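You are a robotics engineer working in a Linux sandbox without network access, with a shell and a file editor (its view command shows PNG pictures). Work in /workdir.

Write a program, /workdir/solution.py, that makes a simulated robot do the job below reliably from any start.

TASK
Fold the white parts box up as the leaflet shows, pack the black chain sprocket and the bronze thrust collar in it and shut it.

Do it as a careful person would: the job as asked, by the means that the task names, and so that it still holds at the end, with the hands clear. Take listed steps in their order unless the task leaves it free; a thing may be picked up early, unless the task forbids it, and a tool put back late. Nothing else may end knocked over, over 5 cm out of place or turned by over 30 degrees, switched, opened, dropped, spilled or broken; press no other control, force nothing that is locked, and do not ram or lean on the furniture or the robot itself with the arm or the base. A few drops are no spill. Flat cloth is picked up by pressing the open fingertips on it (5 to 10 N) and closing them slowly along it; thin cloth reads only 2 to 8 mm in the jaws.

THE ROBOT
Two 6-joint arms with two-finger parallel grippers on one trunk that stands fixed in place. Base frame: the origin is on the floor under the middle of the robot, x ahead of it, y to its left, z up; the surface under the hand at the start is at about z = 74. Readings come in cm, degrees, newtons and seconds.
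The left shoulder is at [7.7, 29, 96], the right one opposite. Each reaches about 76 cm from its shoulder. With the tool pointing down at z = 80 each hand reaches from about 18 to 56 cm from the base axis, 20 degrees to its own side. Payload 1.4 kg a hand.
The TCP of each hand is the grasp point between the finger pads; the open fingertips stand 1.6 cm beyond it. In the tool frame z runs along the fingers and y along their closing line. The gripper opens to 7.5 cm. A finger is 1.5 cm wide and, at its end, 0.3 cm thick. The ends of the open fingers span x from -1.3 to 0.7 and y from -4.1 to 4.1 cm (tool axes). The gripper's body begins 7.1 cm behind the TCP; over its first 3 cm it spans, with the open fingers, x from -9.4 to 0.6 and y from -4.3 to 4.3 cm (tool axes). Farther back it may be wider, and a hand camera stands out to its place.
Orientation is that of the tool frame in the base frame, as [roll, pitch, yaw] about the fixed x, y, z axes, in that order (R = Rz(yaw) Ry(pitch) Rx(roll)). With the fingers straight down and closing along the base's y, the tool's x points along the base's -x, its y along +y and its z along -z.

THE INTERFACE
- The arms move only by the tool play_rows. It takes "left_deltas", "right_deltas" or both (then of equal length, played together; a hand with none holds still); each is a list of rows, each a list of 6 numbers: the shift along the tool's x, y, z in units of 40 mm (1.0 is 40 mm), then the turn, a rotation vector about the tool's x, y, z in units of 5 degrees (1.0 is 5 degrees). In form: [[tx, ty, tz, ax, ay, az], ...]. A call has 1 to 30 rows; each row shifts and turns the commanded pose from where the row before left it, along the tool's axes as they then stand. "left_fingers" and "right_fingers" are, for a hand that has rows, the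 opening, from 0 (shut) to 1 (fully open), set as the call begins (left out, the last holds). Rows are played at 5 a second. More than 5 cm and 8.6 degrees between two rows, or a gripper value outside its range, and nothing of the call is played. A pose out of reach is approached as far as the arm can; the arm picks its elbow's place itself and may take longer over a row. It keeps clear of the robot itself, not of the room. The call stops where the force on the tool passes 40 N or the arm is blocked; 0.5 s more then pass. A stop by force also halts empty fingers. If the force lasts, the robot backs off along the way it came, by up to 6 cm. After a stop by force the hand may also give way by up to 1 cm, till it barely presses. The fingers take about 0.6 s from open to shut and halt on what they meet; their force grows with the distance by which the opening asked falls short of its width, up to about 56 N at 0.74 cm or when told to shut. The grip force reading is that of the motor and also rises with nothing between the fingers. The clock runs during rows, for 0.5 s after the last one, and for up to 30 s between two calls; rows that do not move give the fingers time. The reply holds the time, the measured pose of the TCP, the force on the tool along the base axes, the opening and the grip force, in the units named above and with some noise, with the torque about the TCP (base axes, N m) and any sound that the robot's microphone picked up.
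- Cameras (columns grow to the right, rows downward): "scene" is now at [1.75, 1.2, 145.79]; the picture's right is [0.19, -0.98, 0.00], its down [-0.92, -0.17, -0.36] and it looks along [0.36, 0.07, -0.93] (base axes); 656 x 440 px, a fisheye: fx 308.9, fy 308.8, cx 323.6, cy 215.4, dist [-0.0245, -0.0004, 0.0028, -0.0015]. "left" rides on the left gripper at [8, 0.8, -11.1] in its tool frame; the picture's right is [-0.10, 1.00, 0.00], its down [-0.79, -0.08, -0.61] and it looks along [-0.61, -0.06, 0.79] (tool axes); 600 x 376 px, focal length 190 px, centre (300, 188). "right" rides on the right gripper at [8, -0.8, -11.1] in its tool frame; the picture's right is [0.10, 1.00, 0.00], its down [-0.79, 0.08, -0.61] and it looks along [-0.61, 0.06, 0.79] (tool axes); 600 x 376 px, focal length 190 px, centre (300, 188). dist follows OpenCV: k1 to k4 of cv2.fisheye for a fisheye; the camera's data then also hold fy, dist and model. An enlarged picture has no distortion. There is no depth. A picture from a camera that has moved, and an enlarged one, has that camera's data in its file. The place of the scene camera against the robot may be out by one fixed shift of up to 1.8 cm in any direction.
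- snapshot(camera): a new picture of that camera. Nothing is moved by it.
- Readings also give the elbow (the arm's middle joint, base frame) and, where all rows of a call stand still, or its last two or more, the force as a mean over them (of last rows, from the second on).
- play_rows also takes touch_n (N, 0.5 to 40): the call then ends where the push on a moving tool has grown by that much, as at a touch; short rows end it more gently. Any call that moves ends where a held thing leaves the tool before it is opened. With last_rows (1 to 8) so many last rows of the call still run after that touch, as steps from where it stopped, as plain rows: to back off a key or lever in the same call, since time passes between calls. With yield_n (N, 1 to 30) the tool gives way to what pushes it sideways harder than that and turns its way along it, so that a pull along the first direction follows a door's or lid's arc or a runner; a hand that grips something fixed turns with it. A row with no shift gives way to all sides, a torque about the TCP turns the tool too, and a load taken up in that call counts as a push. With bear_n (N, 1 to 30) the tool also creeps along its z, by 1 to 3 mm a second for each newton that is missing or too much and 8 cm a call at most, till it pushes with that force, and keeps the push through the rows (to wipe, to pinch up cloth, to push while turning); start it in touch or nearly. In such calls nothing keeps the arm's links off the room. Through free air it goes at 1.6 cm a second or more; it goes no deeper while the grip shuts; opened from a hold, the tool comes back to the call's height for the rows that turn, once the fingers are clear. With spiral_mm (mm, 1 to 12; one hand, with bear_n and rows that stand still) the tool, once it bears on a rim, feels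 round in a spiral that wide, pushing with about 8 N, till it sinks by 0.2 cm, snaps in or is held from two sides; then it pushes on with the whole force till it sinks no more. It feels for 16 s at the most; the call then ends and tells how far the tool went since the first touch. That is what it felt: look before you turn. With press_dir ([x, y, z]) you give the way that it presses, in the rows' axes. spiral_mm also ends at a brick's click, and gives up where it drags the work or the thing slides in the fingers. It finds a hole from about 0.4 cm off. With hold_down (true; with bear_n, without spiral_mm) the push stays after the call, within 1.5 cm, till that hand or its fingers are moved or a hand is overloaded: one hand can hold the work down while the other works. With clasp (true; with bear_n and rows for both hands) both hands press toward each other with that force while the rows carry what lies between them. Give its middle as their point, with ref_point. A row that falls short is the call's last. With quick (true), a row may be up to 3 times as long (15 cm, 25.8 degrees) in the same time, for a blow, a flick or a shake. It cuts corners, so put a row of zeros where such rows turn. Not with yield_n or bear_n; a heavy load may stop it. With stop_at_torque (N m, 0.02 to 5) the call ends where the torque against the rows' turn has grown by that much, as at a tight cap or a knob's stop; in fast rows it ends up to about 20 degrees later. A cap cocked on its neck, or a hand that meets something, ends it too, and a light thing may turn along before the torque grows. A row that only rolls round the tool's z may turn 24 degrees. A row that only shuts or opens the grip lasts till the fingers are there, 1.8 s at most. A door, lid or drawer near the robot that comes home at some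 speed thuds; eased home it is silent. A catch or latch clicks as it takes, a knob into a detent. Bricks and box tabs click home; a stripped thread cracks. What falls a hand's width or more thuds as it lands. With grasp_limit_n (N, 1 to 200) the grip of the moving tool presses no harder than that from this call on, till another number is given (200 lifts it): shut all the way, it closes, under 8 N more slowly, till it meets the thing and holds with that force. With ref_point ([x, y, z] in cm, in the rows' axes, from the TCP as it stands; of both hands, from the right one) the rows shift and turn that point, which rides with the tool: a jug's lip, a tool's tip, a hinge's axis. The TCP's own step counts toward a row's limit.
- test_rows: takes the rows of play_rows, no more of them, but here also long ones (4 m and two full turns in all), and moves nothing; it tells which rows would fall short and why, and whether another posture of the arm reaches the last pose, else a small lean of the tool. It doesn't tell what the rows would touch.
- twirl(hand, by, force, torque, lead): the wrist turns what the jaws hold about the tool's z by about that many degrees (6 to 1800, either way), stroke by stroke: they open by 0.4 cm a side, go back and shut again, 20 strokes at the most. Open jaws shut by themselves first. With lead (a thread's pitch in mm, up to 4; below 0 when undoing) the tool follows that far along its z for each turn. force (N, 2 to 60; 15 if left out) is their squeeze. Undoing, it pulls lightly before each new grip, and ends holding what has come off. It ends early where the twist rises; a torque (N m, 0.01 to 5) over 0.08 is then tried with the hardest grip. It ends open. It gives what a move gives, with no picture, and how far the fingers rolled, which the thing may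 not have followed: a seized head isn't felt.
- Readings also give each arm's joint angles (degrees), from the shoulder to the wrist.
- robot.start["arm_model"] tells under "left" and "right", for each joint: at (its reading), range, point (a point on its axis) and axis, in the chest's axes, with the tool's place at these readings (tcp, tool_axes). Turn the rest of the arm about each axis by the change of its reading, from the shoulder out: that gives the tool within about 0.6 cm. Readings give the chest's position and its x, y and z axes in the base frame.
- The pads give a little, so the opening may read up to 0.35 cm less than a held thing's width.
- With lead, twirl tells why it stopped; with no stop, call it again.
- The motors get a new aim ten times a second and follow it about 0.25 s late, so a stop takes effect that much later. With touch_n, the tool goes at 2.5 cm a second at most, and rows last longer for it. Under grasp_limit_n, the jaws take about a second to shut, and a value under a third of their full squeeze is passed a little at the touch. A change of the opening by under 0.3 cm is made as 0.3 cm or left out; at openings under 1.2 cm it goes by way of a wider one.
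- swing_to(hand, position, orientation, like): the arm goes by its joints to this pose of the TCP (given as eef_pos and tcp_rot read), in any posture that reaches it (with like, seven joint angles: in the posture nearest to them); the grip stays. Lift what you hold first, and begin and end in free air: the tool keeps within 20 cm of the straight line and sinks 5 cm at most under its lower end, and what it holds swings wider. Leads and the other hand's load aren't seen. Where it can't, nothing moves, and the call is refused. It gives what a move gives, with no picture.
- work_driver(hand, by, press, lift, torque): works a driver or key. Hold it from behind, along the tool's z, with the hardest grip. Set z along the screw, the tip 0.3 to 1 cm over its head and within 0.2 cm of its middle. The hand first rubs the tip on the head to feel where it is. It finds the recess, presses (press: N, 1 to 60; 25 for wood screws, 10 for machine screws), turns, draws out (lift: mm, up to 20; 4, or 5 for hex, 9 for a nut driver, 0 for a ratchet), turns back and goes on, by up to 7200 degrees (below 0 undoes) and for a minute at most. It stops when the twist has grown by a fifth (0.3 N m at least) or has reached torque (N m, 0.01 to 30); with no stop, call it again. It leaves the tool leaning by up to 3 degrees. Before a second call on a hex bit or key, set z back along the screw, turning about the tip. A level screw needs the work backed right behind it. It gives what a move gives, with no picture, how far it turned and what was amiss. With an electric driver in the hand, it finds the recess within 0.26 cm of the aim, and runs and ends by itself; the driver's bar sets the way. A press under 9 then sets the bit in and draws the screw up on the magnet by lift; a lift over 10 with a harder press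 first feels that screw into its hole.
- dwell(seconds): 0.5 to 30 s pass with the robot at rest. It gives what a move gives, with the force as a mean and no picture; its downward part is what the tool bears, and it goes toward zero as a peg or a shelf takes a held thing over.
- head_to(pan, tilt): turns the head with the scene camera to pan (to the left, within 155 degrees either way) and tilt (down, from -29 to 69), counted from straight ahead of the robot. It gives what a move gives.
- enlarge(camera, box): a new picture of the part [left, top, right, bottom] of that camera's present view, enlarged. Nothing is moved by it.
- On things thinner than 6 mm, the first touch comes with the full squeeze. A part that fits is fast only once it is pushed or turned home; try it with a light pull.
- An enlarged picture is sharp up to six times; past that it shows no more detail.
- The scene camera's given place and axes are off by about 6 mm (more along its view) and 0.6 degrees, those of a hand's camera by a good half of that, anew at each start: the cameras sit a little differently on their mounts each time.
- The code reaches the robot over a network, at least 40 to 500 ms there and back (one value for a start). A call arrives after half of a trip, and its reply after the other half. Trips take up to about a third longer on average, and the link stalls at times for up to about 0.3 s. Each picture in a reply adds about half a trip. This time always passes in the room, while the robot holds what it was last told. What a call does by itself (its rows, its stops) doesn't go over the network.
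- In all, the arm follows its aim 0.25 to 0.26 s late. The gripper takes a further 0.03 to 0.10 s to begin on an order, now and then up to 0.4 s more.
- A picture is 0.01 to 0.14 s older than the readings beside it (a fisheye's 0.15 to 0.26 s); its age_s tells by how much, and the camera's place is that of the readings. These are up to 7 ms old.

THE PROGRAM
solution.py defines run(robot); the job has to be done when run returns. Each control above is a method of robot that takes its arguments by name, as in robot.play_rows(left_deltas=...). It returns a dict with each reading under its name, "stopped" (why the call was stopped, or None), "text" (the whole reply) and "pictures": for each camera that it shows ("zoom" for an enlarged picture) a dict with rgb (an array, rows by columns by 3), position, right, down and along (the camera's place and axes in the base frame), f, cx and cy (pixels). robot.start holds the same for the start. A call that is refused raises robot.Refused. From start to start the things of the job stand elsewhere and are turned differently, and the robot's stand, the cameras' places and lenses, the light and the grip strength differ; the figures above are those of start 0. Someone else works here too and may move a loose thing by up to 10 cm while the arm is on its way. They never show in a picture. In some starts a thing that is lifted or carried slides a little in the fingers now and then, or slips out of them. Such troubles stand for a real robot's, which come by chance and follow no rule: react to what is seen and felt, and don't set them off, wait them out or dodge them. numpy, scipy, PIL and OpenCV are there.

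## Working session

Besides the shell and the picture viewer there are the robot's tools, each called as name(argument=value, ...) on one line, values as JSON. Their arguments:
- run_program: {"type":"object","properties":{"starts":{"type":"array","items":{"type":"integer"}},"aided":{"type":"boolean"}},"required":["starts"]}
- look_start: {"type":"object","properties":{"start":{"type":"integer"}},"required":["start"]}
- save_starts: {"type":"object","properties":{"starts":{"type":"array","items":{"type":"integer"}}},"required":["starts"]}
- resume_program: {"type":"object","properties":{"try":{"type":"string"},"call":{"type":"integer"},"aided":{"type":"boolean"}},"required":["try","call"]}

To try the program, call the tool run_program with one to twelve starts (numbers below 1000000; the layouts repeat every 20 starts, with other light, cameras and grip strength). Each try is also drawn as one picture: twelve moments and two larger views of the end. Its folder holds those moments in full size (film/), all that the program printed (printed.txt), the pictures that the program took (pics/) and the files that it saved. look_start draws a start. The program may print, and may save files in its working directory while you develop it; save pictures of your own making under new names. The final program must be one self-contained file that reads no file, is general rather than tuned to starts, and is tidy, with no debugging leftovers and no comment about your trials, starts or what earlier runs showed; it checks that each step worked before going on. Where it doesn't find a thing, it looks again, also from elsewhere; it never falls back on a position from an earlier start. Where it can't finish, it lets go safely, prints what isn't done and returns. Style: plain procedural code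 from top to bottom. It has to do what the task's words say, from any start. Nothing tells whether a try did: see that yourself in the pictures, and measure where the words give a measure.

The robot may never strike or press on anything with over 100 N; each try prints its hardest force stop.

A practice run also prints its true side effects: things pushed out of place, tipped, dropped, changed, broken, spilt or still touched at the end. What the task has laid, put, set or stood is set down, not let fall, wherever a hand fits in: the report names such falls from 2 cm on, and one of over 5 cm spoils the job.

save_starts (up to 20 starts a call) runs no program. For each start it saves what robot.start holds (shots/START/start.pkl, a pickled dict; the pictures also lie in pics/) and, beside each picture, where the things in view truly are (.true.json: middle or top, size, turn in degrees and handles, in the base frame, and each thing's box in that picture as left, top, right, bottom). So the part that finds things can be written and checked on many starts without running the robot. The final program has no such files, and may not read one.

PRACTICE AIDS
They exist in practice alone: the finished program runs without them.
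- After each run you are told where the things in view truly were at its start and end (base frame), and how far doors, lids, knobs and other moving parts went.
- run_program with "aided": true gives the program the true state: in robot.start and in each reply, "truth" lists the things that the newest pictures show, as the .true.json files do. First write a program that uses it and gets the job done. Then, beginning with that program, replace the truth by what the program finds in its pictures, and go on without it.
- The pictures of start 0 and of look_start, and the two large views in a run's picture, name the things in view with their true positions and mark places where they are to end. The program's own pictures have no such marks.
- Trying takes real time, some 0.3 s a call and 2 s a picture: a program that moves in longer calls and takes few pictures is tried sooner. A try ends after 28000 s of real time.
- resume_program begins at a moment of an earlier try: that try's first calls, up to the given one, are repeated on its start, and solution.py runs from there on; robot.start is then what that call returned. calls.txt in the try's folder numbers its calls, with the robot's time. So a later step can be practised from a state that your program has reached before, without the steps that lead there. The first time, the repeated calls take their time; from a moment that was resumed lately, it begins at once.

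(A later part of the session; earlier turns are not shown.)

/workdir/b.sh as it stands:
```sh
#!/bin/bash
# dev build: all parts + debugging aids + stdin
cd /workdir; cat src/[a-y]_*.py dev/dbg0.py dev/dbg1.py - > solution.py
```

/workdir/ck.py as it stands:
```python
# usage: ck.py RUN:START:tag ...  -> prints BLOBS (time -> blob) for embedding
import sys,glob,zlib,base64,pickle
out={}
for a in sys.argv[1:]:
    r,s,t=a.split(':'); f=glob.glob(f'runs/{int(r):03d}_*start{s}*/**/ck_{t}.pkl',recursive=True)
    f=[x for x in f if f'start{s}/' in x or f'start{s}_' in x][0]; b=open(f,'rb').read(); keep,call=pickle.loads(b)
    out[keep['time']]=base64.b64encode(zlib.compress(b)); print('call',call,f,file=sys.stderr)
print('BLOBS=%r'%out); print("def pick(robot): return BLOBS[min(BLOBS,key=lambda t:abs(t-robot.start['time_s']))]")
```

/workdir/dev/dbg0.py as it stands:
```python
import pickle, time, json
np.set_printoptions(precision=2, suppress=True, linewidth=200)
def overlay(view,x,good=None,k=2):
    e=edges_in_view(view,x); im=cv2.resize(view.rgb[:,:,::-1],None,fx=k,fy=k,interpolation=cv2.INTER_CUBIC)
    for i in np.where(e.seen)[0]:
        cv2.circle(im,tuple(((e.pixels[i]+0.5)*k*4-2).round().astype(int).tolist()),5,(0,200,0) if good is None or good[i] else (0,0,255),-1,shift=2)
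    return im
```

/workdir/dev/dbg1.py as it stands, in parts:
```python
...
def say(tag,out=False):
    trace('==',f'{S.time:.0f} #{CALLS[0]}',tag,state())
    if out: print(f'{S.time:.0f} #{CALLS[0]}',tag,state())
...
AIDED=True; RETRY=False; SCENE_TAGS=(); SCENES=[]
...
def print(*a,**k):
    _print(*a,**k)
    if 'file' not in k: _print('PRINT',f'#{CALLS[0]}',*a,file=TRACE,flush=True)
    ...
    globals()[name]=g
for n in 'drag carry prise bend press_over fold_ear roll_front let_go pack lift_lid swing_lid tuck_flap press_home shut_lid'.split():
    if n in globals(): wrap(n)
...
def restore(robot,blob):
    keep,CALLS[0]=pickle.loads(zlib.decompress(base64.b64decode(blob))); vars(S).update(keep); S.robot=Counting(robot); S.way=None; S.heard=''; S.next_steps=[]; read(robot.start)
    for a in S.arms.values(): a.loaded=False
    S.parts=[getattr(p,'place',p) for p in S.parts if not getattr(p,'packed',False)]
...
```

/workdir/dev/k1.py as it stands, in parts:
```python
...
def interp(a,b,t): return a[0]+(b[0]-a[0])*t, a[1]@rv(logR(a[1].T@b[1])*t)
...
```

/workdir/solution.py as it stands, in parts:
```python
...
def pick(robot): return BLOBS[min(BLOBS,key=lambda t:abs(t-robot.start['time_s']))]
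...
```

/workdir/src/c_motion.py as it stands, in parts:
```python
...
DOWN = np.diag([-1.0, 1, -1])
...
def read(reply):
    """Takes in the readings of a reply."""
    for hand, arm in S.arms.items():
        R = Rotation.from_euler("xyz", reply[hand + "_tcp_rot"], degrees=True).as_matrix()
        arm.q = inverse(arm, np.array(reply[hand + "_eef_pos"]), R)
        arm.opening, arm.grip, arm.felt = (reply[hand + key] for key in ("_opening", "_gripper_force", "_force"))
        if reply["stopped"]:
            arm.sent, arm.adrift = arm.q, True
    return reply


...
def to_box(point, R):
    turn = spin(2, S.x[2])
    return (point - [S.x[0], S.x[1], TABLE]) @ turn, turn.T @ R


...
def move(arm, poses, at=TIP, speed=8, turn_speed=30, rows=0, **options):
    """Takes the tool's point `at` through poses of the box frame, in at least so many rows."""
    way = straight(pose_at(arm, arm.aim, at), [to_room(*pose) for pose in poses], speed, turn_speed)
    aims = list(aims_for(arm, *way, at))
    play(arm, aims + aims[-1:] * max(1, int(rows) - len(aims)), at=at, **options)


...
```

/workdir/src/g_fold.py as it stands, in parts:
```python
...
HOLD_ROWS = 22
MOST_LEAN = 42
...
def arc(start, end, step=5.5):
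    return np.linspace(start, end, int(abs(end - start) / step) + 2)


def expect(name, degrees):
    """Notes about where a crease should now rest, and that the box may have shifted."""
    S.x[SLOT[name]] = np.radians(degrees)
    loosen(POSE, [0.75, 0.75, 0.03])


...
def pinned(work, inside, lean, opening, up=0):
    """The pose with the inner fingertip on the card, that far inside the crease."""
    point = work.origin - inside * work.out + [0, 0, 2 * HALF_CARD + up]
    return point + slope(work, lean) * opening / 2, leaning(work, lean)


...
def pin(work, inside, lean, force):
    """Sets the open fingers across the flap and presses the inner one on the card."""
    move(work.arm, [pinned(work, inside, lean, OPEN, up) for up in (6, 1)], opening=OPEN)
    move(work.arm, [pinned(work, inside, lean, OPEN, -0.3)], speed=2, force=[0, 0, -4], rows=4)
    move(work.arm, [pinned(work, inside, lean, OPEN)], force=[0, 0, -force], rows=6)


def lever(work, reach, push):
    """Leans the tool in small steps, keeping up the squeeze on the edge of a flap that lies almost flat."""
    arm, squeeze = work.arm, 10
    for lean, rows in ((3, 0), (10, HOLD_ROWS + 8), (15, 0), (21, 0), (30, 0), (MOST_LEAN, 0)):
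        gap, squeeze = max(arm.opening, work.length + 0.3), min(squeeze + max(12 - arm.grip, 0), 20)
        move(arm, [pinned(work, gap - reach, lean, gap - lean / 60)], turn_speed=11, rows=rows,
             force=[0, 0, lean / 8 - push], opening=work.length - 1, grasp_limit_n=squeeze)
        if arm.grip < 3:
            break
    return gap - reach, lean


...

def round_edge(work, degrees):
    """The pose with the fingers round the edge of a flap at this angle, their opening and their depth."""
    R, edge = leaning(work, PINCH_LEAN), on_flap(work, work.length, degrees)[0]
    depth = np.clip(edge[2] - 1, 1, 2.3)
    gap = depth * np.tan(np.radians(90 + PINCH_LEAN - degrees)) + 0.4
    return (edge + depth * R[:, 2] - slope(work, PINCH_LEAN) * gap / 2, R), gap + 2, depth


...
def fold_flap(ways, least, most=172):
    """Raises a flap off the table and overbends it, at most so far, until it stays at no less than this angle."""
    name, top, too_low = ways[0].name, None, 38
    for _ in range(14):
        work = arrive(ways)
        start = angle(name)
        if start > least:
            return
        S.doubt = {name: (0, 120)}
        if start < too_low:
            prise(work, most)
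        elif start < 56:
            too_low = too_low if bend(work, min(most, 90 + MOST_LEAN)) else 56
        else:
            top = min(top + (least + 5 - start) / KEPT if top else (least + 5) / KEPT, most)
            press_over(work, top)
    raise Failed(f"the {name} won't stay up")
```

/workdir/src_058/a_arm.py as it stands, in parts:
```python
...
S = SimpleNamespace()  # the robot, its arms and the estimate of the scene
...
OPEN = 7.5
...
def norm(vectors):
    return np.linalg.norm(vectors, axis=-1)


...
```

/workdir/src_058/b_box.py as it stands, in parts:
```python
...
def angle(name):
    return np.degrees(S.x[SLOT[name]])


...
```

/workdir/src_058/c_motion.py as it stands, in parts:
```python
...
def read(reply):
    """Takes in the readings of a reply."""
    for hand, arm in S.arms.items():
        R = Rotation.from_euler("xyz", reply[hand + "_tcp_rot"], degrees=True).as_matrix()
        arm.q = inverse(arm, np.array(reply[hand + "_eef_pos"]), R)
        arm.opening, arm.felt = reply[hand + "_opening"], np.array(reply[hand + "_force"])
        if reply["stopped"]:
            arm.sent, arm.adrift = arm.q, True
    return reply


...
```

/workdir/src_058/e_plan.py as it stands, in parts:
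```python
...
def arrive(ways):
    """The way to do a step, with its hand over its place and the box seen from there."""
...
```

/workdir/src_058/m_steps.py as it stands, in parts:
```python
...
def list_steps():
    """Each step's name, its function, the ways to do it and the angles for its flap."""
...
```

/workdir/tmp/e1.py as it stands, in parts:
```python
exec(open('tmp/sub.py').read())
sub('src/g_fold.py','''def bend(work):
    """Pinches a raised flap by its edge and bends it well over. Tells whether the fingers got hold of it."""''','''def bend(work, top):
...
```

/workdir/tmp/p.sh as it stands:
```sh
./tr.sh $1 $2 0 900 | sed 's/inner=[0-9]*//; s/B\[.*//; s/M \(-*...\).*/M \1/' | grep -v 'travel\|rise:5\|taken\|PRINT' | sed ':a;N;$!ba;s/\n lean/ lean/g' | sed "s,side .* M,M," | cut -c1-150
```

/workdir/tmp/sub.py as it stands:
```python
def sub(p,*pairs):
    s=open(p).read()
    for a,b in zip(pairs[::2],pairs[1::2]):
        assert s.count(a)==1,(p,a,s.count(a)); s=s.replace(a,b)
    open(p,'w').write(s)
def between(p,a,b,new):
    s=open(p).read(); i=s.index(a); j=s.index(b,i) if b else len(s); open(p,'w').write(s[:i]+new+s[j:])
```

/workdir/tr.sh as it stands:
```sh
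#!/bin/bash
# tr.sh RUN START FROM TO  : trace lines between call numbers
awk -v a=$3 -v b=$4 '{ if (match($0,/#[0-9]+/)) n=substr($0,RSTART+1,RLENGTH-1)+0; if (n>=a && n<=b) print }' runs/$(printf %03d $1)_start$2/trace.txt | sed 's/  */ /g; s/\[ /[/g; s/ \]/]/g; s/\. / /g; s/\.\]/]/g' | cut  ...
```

```bash
cd /workdir; for f in runs/*/trace.txt; do grep -B5 '^== .* prise \(w.\|flap\|inner\)' $f | grep 'prise:1[0-3]' | sed 's/  */ /g' | python3 -c "
import sys,re
L=sys.stdin.read().split('\n')
for l in L:
    m=re.search(r'prise:(\d+) \w \[ ?(\S+) (\S+).*op (\S+) g (\S+)(.*)',l)
    if m:
        u,v=float(m.group(2)),float(m.group(3)); st=dict(re.findall(r'(\S+)=(-?\d+)',m.group(6)))
        n='inner' if v<-10 else 'flap' if v>26 else 'w+' if u>0 else 'w-'
        if 33<int(st.get(n,0))<53: print('$f'[5:-10],n,st[n],m.group(4),m.group(5))
"; done | sort -k2,2 | awk '{print $2,$3,$4,$5}' | uniq | tr '\n' ';'
cat > tmp/e_prise.py <<'EOF'
_prise=prise
def prise(work, most):
    arm, start = work.arm, angle(work.name)
    if start>=15: return _prise(work,most)
    reach, away = work.length * np.cos(np.radians(start)), work.origin - to_box(arm.base, DOWN)[0]
    inside, lean = OPEN - 0.55 - reach, np.interp(start, [0, 15], [-5.5 + 0.5*work.out @ away / norm(away), -1])
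    pin(work, inside, lean, 20)
    span=5.1
    move(arm, [pinned(work, 0.4, lean, span+0.4)], rows=5, opening=span-0.15)
    for x in (4,14,26,42):
        move(arm, [pinned(work, 0.3, x, span+0.3-x/60)], turn_speed=6 if x<5 else 18, force=[0,0,-20+x/10])
        if arm.grip<3: break
    else: move(arm, [pinned(work, 0.3, x, span+0.3-x/60)], force=[0, 0, -13], rows=HOLD_ROWS)
    move(arm, [pinned(work, 0.8, x - 6, OPEN)], opening=OPEN, force=[0, 0, -4], rows=3)
    move(arm, [pinned(work, 0.8, 15, OPEN, 4)], force=[0, 0, 0])
    expect(work.name, 25)
def run(robot):
    global AIDED; AIDED=False
    restore(robot,pick(robot))
    for k in (1,2):
        with suppress(Failed): w=arrive(list_steps()[k][2]); S.doubt={w.name:(0,120)}; prise(w,172)
    say('end',True)
EOF
(python3 ck.py 49:1:1 49:11:1 49:12:1; cat tmp/e_prise.py) | ./b.sh
```

```text
flap 47 4.25 10;flap 45 4.28 7;flap 46 4.28 8;flap 47 4.22 12;flap 51 4.74 4;flap 46 4.24 7;flap 50 4.62 5;flap 48 4.30 10;flap 47 4.25 7;flap 48 4.42 4;flap 45 4.19 10;flap 47 4.50 5;inner 45 5.29 11;inner 38 5.35 8;inner 37 5.37 8;inner 44 5.11 7;inner 45 4.97 5;inner 39 5.38 7;inner 40 5.38 7;inner 41 5.38 8;inner 42 5.38 7;inner 42 4.89 7;inner 43 4.89 6;inner 44 5.08 6;inner 45 4.86 11;inner 39 5.34 9;inner 41 5.32 9;inner 40 5.21 7;inner 44 4.90 7;inner 40 5.17 7;inner 41 4.90 7;inner 37 5.49 6;inner 41 5.33 8;inner 40 5.67 4;inner 41 5.32 8;inner 38 5.35 9;inner 39 4.89 8;inner 34 5.57 3;inner 40 5.38 9;inner 42 4.87 12;inner 43 4.82 9;inner 37 5.26 7;inner 39 4.84 11;inner 37 5.42 6;inner 41 5.33 7;w+ 52 4.29 12;w+ 48 4.31 8;w+ 34 0.01 0;w+ 34 4.53 0;w- 52 4.27 11;w- 52 4.29 4;w- 36 7.48 0;w- 46 4.33 8;w- 46 4.37 4;w- 42 7.44 0;call 85 runs/049_start1/ck_1.pkl
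call 87 runs/049_start11/ck_1.pkl
call 76 runs/049_start12/ck_1.pkl
```

resume_program(try="049_start1", call=85, aided=true)

```text
start 1: the program ran to its end; ended at 198 s after 23 calls; force stops 0; side effects: none; picture: runs/073_start1/film.png
truly, at the start (base frame, cm): white parts box middle [43.1, 10.2, 74.1], turned 0.0 degrees; black chain sprocket middle [53.2, -16.7, 74.8], turned -79.0 degrees; white parts box inside top [43.1, 10.4, 74.3], turned 0.0 degrees; bronze thrust collar middle [38.2, -13.8, 74.8], turned 54.0 degrees; white parts box left lid wing middle [33.9, 30.9, 74.1], turned to 0.0 degrees (shut 90.0, open 0.0); white parts box lid flap middle [43.3, 40.0, 74.1], turned to 0.0 degrees (shut 90.0, open 0.0); white parts box lid middle [43.2, 30.5, 74.1], turned to 0.0 degrees (shut 90.0, open 0.0); white parts box left back ear middle [32.8, 20.5, 74.1], turned to 0.0 degrees (shut 90.0, open 0.0); white parts box back wall middle [43.2, 20.6, 74.1], turned to -0.0 degrees (shut 90.0, open 0.0); white parts box right lid wing middle [52.5, 30.8, 74.1], turned to 0.0 degrees (shut 90.0, open 0.0); white parts box left side middle [32.7, 10.3, 74.1], turned to -0.0 degrees (shut 90.0, open 0.0); white parts box right back ear middle [53.6, 20.4, 74.1], turned to 0.0 degrees (shut 90.0, open 0.0)
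truly, at the end (base frame, cm): white parts box middle [37.7, 20.6, 74.2], turned -3.0 degrees; black chain sprocket middle [49.5, -33.1, 74.8], turned -98.0 degrees; white parts box inside top [37.7, 20.8, 74.3], turned -3.0 degrees; bronze thrust collar middle [39.3, -33.7, 74.8], turned 26.0 degrees; white parts box left side middle [27.5, 21.2, 75.3], turned to 24.5 degrees (shut 90.0, open 0.0); white parts box left back ear middle [28.1, 31.4, 75.3], turned to 0.2 degrees (shut 90.0, open 0.0); white parts box left front ear middle [27.0, 10.9, 75.3], turned to 0.1 degrees (shut 90.0, open 0.0); white parts box back wall middle [38.2, 31.0, 74.2], turned to 0.0 degrees (shut 90.0, open 0.0); white parts box front wall middle [37.1, 10.2, 74.2], turned to 0.3 degrees (shut 90.0, open 0.0); white parts box wall top middle [36.9, 7.1, 74.2], turned to 1.0 degrees (shut 90.0, open 0.0); white parts box inner wall middle [36.8, 4.3, 75.2], turned to 19.2 degrees (shut 90.0, open 0.0); white parts box right side middle [48.1, 20.1, 74.2], turned to 0.0 degrees (shut 90.0, open 0.0); white parts box left lid wing middle [29.5, 41.8, 74.2], turned to 0.0 degrees (shut 90.0, open 0.0); white parts box lid middle [38.8, 40.9, 74.2], turned to -0.0 degrees (shut 90.0, open 0.0); white parts box right back ear middle [48.6, 30.3, 74.2], turned to 0.1 degrees (shut 90.0, open 0.0); white parts box right front ear middle [47.5, 9.8, 74.2], turned to 0.1 degrees (shut 90.0, open 0.0)
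truly, parts that move: white parts box left lid wing turns from 90 (shut) to 0 (open) degrees: 0 at the start, 0 to 0 on the way, 0 at the end; white parts box lid flap turns from 90 (shut) to 0 (open) degrees: 0 at the start, 0 to 0 on the way, 0 at the end; white parts box lid turns from 90 (shut) to 0 (open) degrees: 0 at the start, -0.1 to 0 on the way, -0 at the end; white parts box left back ear turns from 90 (shut) to 0 (open) degrees: 0 at the start, 0 to 0.2 on the way, 0.2 at the end; white parts box back wall turns from 90 (shut) to 0 (open) degrees: -0 at the start, -0 to 0.1 on the way, 0 at the end; white parts box right lid wing turns from 90 (shut) to 0 (open) degrees: 0 at the start, 0 to 0 on the way, 0 at the end; white parts box left side turns from 90 (shut) to 0 (open) degrees: -0 at the start, -0 to 48.6 on the way, 24.5 at the end; white parts box right back ear turns from 90 (shut) to 0 (open) degrees: 0 at the start, 0 to 0.1 on the way, 0.1 at the end
198 #108 end inner=19 s-=24 B[37.7, 20.6, 74.2],-3,0
```

```bash
cd /workdir; bash tmp/p.sh 73 1
```

```text
 look 0 #87 l ok=True 129/0.97 dpose [-0.7 1.2] 1.3 {} 0.1s  
#88 pin:2 l [9.9 0 1] d [0 0.2 0.3] F [-0 -0 2] op 7.50 g 0  
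#89 pin:3 l [9.9 0 -0.3] d [-0.3 0.2 0.5] F [-4 1 8] op 7.48 g 0  
#90 pin:4 l [9.9 0 -0] d [-0.4 0.3 0.1] F [-1 -1 13] op 7.48 g 0  
#91 prise:7 l [10 0 0.1] d [0.6 0.3 -0.1] F [-5 -1 12] op 4.98 g 0  
#92 prise:9 l [10 0 0.5] d [0.2 0.4 -0.3] F [6 -0 16] op 4.94 g 0  
#93 prise:12 l [10.6 0 0.2] d [0.8 0.3 0] F [-4 -0 4] op 7.49 g 0  
#94 prise:13 l [10.5 0 5.3] d [-0.2 0.5 -0.4] F [6 -0 -2] op 7.50 g 0  
 look 1 #97 l ok=True 121/0.99 dpose [-0.6 1.2] 1.1 {} 0.4s  
#98 pin:2 l [-10 0 0.9] d [-0.2 0.2 -0.3] F [-0 2 4] op 7.50 g 0  
#99 pin:3 l [-10 0 -0.4] d [-0.3 0.3 0.5] F [-6 4 27] op 7.45 g 0  
#100 pin:4 l [-10 0 -0.1] d [-0.5 0.4 0.2] F [-3 0 15] op 7.49 g 0  
#101 prise:7 l [-10 0 0] d [-1.2 0.4 0.2] F [-3 0 17] op 5.20 g 11  
#102 prise:9 l [-10 0 0.5] d [-1 0.4 0.1] F [-4 1 25] op 5.18 g 11  s-=10 
#103 prise:9 l [-9.9 0 0.9] d [-0.9 0.4 0.2] F [-5 0 21] op 5.18 g 16  s-=20 
#104 prise:9 l [-9.6 0 1.4] d [-0.9 0.4 0.1] F [-5 0 18] op 5.16 g 15  s-=32 
#105 prise:9 l [-9.1 0 1.9] d [-0.9 0.3 0.1] F [-7 -1 16] op 5.14 g 13  s-=48 
#106 prise:11 l [-9.1 0 1.9] d [-0.9 0.3 0.2] F [-4 1 14] op 5.08 g 10  s-=49 
#107 prise:12 l [-9.9 0 2.5] d [-1.2 0.4 0.3] F [3 1 3] op 7.43 g 0  s-=24 
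#108 prise:13 l [-10.5 0 5.3] d [-0.2 0.2 -0.1] F [4 1 -1] op 7.46 g 0  s-=24 
== 198 #108 end  s-=24 
```

```bash
cd /workdir; python3 - <<'EOF'
import sys; sys.path.insert(0,'tmp')
from sub import *
between('src/g_fold.py',"def lever(","def round_edge(",'''def unpin(work, inside, lean):
    move(work.arm, [pinned(work, inside, lean - 6, OPEN)], opening=OPEN, force=[0, 0, -4], rows=3)
    move(work.arm, [pinned(work, inside, 15, OPEN, 4)], force=[0, 0, 0])
    expect(work.name, 25)


def pick_up(work, tilt):
    """Spans a flat flap with the fingertips, one in its crease and one at its edge, and tips it up."""
    arm, span, away = work.arm, work.length - 0.58, work.origin - to_box(work.arm.base, DOWN)[0]
    far = work.out @ away / norm(away)  # under load the tool tips towards the robot
    lean = np.interp(angle(work.name), [0, 15], [tilt - 5.2 + 1.3 * far, -1])
    pin(work, OPEN - 0.55 - work.length, lean, 22 + 4 * far)
    move(arm, [pinned(work, 0.7, lean, span + 0.5)], rows=5, opening=span)
    for goal, turn_speed in ((4, 7), (MOST_LEAN, 20)):
        if arm.opening > span + 0.07:
            poses, lean = [pinned(work, 0.5, x, span + 0.4 - x / 60) for x in arc(lean, goal)[1:]], goal
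            move(arm, poses, turn_speed=turn_speed, force=[0, 0, goal / 10 - 21 - 3 * far])
    if lean == MOST_LEAN:
        move(arm, poses[-1:], force=[0, 0, -13], rows=HOLD_ROWS)
    unpin(work, 0.8, lean)


def prise(work, most):
    """Pins the blank with one fingertip and levers a low flap up with the other, at most to this angle."""
    arm, reach = work.arm, work.length * np.cos(np.radians(angle(work.name)))
    inside = OPEN - 0.55 - reach
    pin(work, inside, -1, 22)
    narrowest = np.cos(np.radians([MOST_LEAN, most - MOST_LEAN])) @ [inside, work.length]
    move(arm, [pinned(work, inside, -1, OPEN - 0.55)], rows=4, opening=narrowest, grasp_limit_n=10)
    gap = max(arm.opening, work.length + 0.5)
    poses = [pinned(work, gap - reach, x, gap - x / 60) for x in arc(4, MOST_LEAN)]
    move(arm, poses[:1], turn_speed=7, force=[0, 0, np.clip(arm.felt[2] - 22, -3, 5) - 22])
    move(arm, poses, force=[0, 0, arm.force[2] + 4])
    move(arm, poses[-1:], force=[0, 0, -14], rows=HOLD_ROWS)
    unpin(work, gap - reach, MOST_LEAN)


''')
sub('src/g_fold.py','''    for _ in range(14):
''','''    for tilt in (0, 1.5, -1.5) * 4:
''','''        if start < too_low:
''','''        if start < 13:
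            pick_up(work, tilt)
        elif start < too_low:
''')
sub('src/c_motion.py','''        arm.opening, arm.grip, arm.felt = (reply[hand + key] for key in ("_opening", "_gripper_force", "_force"))
''','''        arm.opening, arm.felt = reply[hand + "_opening"], np.array(reply[hand + "_force"])
''')
sub('dev/dbg1.py',"'drag carry prise","'drag carry pick_up prise")
EOF
cat > tmp/e_prise.py <<'EOF'
def run(robot):
    global AIDED; AIDED=False
    restore(robot,pick(robot))
    for k in (1,2):
        with suppress(Failed): fold_flap(list_steps()[k][2],17)
    say('end',True)
EOF
(python3 ck.py 49:1:1 49:11:1 49:12:1; cat tmp/e_prise.py) | ./b.sh
```

```text
call 85 runs/049_start1/ck_1.pkl
call 87 runs/049_start11/ck_1.pkl
call 76 runs/049_start12/ck_1.pkl
```

resume_program(try="049_start1", call=85, aided=true)

```text
start 1: the program ran to its end; ended at 195 s after 21 calls; force stops 1, the hardest at 40 N; side effects: order box left side is still touched; picture: runs/074_start1/film.png
truly, at the start (base frame, cm): white parts box middle [43.1, 10.2, 74.1], turned 0.0 degrees; black chain sprocket middle [53.2, -16.7, 74.8], turned -79.0 degrees; white parts box inside top [43.1, 10.4, 74.3], turned 0.0 degrees; bronze thrust collar middle [38.2, -13.8, 74.8], turned 54.0 degrees; white parts box left lid wing middle [33.9, 30.9, 74.1], turned to 0.0 degrees (shut 90.0, open 0.0); white parts box lid flap middle [43.3, 40.0, 74.1], turned to 0.0 degrees (shut 90.0, open 0.0); white parts box lid middle [43.2, 30.5, 74.1], turned to 0.0 degrees (shut 90.0, open 0.0); white parts box left back ear middle [32.8, 20.5, 74.1], turned to 0.0 degrees (shut 90.0, open 0.0); white parts box back wall middle [43.2, 20.6, 74.1], turned to -0.0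 degrees (shut 90.0, open 0.0); white parts box right lid wing middle [52.5, 30.8, 74.1], turned to 0.0 degrees (shut 90.0, open 0.0); white parts box left side middle [32.7, 10.3, 74.1], turned to -0.0 degrees (shut 90.0, open 0.0); white parts box right back ear middle [53.6, 20.4, 74.1], turned to 0.0 degrees (shut 90.0, open 0.0)
truly, at the end (base frame, cm): white parts box middle [37.8, 20.7, 74.1], turned -2.0 degrees; black chain sprocket middle [49.5, -33.1, 74.8], turned -98.0 degrees; white parts box inside top [37.8, 20.9, 74.3], turned -2.0 degrees; bronze thrust collar middle [39.3, -33.7, 74.8], turned 26.0 degrees; white parts box left side middle [27.4, 21.1, 74.1], turned to -0.0 degrees (shut 90.0, open 0.0); white parts box left back ear middle [27.8, 31.4, 74.2], turned to 0.1 degrees (shut 90.0, open 0.0); white parts box left front ear middle [27.0, 10.9, 74.2], turned to 0.1 degrees (shut 90.0, open 0.0); white parts box back wall middle [38.2, 31.1, 74.2], turned to 0.1 degrees (shut 90.0, open 0.0); white parts box front wall middle [37.4, 10.3, 74.2], turned to 0.2 degrees (shut 90.0, open 0.0); white parts box wall top middle [37.3, 7.2, 74.2], turned to 1.0 degrees (shut 90.0, open 0.0); white parts box inner wall middle [37.2, 4.3, 75.1], turned to 19.2 degrees (shut 90.0, open 0.0); white parts box left lid wing middle [29.3, 41.7, 74.2], turned to 0.0 degrees (shut 90.0, open 0.0); white parts box right side middle [48.1, 20.3, 75.0], turned to 17.9 degrees (shut 90.0, open 0.0); white parts box lid middle [38.6, 41.0, 74.2], turned to -0.2 degrees (shut 90.0, open 0.0); white parts box right back ear middle [48.5, 30.6, 75.0], turned to 0.2 degrees (shut 90.0, open 0.0); white parts box right front ear middle [47.7, 10.1, 75.0], turned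 to 0.0 degrees (shut 90.0, open 0.0)
truly, parts that move: white parts box left lid wing turns from 90 (shut) to 0 (open) degrees: 0 at the start, 0 to 0 on the way, 0 at the end; white parts box lid flap turns from 90 (shut) to 0 (open) degrees: 0 at the start, 0 to 0 on the way, 0 at the end; white parts box lid turns from 90 (shut) to 0 (open) degrees: 0 at the start, -0.2 to 0 on the way, -0.2 at the end; white parts box left back ear turns from 90 (shut) to 0 (open) degrees: 0 at the start, 0 to 0.1 on the way, 0.1 at the end; white parts box back wall turns from 90 (shut) to 0 (open) degrees: -0 at the start, -0 to 0.1 on the way, 0.1 at the end; white parts box right lid wing turns from 90 (shut) to 0 (open) degrees: 0 at the start, 0 to 0 on the way, 0 at the end; white parts box left side turns from 90 (shut) to 0 (open) degrees: -0 at the start, -0 to -0 on the way, -0 at the end; white parts box right back ear turns from 90 (shut) to 0 (open) degrees: 0 at the start, 0 to 0.2 on the way, 0.2 at the end
195 #106 end inner=19 s+=18 B[37.8, 20.7, 74.1],-2,0
```

```bash
cd /workdir; bash tmp/p.sh 74 1
```

```text
 look 0 #87 l ok=True 125/0.94 dpose [-0.7 1.2] 1.4 {} 0.1s  
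#88 pin:2 l [9.9 0 1] d [-0 0.2 0.3] F [-0 -0 2] op 7.50 g 0  
#89 pin:3 l [9.9 0 -0.3] d [-0.3 0.2 0.4] F [-3 1 8] op 7.49 g 0  
#90 pin:4 l [9.9 0 0] d [-0.5 0.3 -0.1] F [-2 -2 18] op 7.48 g 0  
#91 pick_up:6 l [9.6 0 0.1] d [0.5 0.3 -0.4] F [5 -1 20] op 5.11 g 7  
#92 pick_up:10 l [9.8 0 0.5] d [0.1 0.4 -0.3] F [5 -1 19] op 5.10 g 7  s+=8 
 >> stopped in row 15 (left hand): the arm was blocked (hand on something outside); the commanded pose is now the measured one
#93 pick_up:10 l [8.9 0 1.8] d [-0.1 0.3 0.4] F [-1 1 5] op 5.05 g 5  s+=44 
#94 pick_up:12 l [8.9 0 1.8] d [-0.6 0.4 -0.4] F [-4 4 24] op 5.03 g 4  s+=45 
#95 unpin:1 l [9.9 0 2.5] d [0.1 0.3 0.1] F [-2 -0 4] op 7.46 g 0  s+=17 
#96 unpin:2 l [10.5 0 5.3] d [-0.7 -0.2 -1.3] F [-4 -0 1] op 7.50 g 0  s+=18 
== 181 #96 pick_up s+ l 0  s+=18 
 look 1 #100 l ok=True 121/0.99 dpose [-0.8 1.1] 1.6 {} 0.4s  s+=18 
 look 2 #102 l ok=True 106/0.99 dpose [-0.8 1.1] 1.6 {} 0.1s  s+=18 
#103 pin:2 l [-10 0 0.9] d [-0.5 0.2 -0.2] F [0 2 3] op 7.50 g 0  s+=18 
#104 pin:3 l [-10 0 -0.4] d [-0.7 0.2 0.4] F [-8 6 31] op 7.44 g 0  s+=18 
#105 pin:4 l [-10 0 -0.1] d [-0.8 0.3 0.2] F [-3 1 16] op 7.48 g 0  s+=18 
 >> stopped in row 2 (left hand): the force on the tool passed its limit at 40 N (the readings are from after the stop); the commanded pose is now the
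#106 pick_up:6 l [-10.9 0.4 0.2] d [0 0 0] F [-2 3 8] op 5.96 g 0 STOP  s+=18 
== 195 #106 end  s+=18 
```

```bash
cd /workdir; ls; wc -l src/*.py; cat b.sh
```

```text
b.sh
ck.py
dev
dry.py
mont.py
pics
runs
shots
solution.py
src
src_038
src_039
src_041
src_042
src_048
src_049
src_058
start0
tmp
tr.sh
trace.txt
  135 src/a_arm.py
  100 src/b_box.py
  175 src/c_motion.py
  286 src/d_vision.py
  137 src/e_plan.py
  137 src/f_look.py
  163 src/g_fold.py
  200 src/h_two.py
  134 src/k_pack.py
  166 src/l_lid.py
   17 src/m_steps.py
   34 src/n_main.py
   19 src/z_run.py
 1703 total
#!/bin/bash
# dev build: all parts + debugging aids + stdin
cd /workdir; cat src/[a-y]_*.py dev/dbg0.py dev/dbg1.py - > solution.py
```

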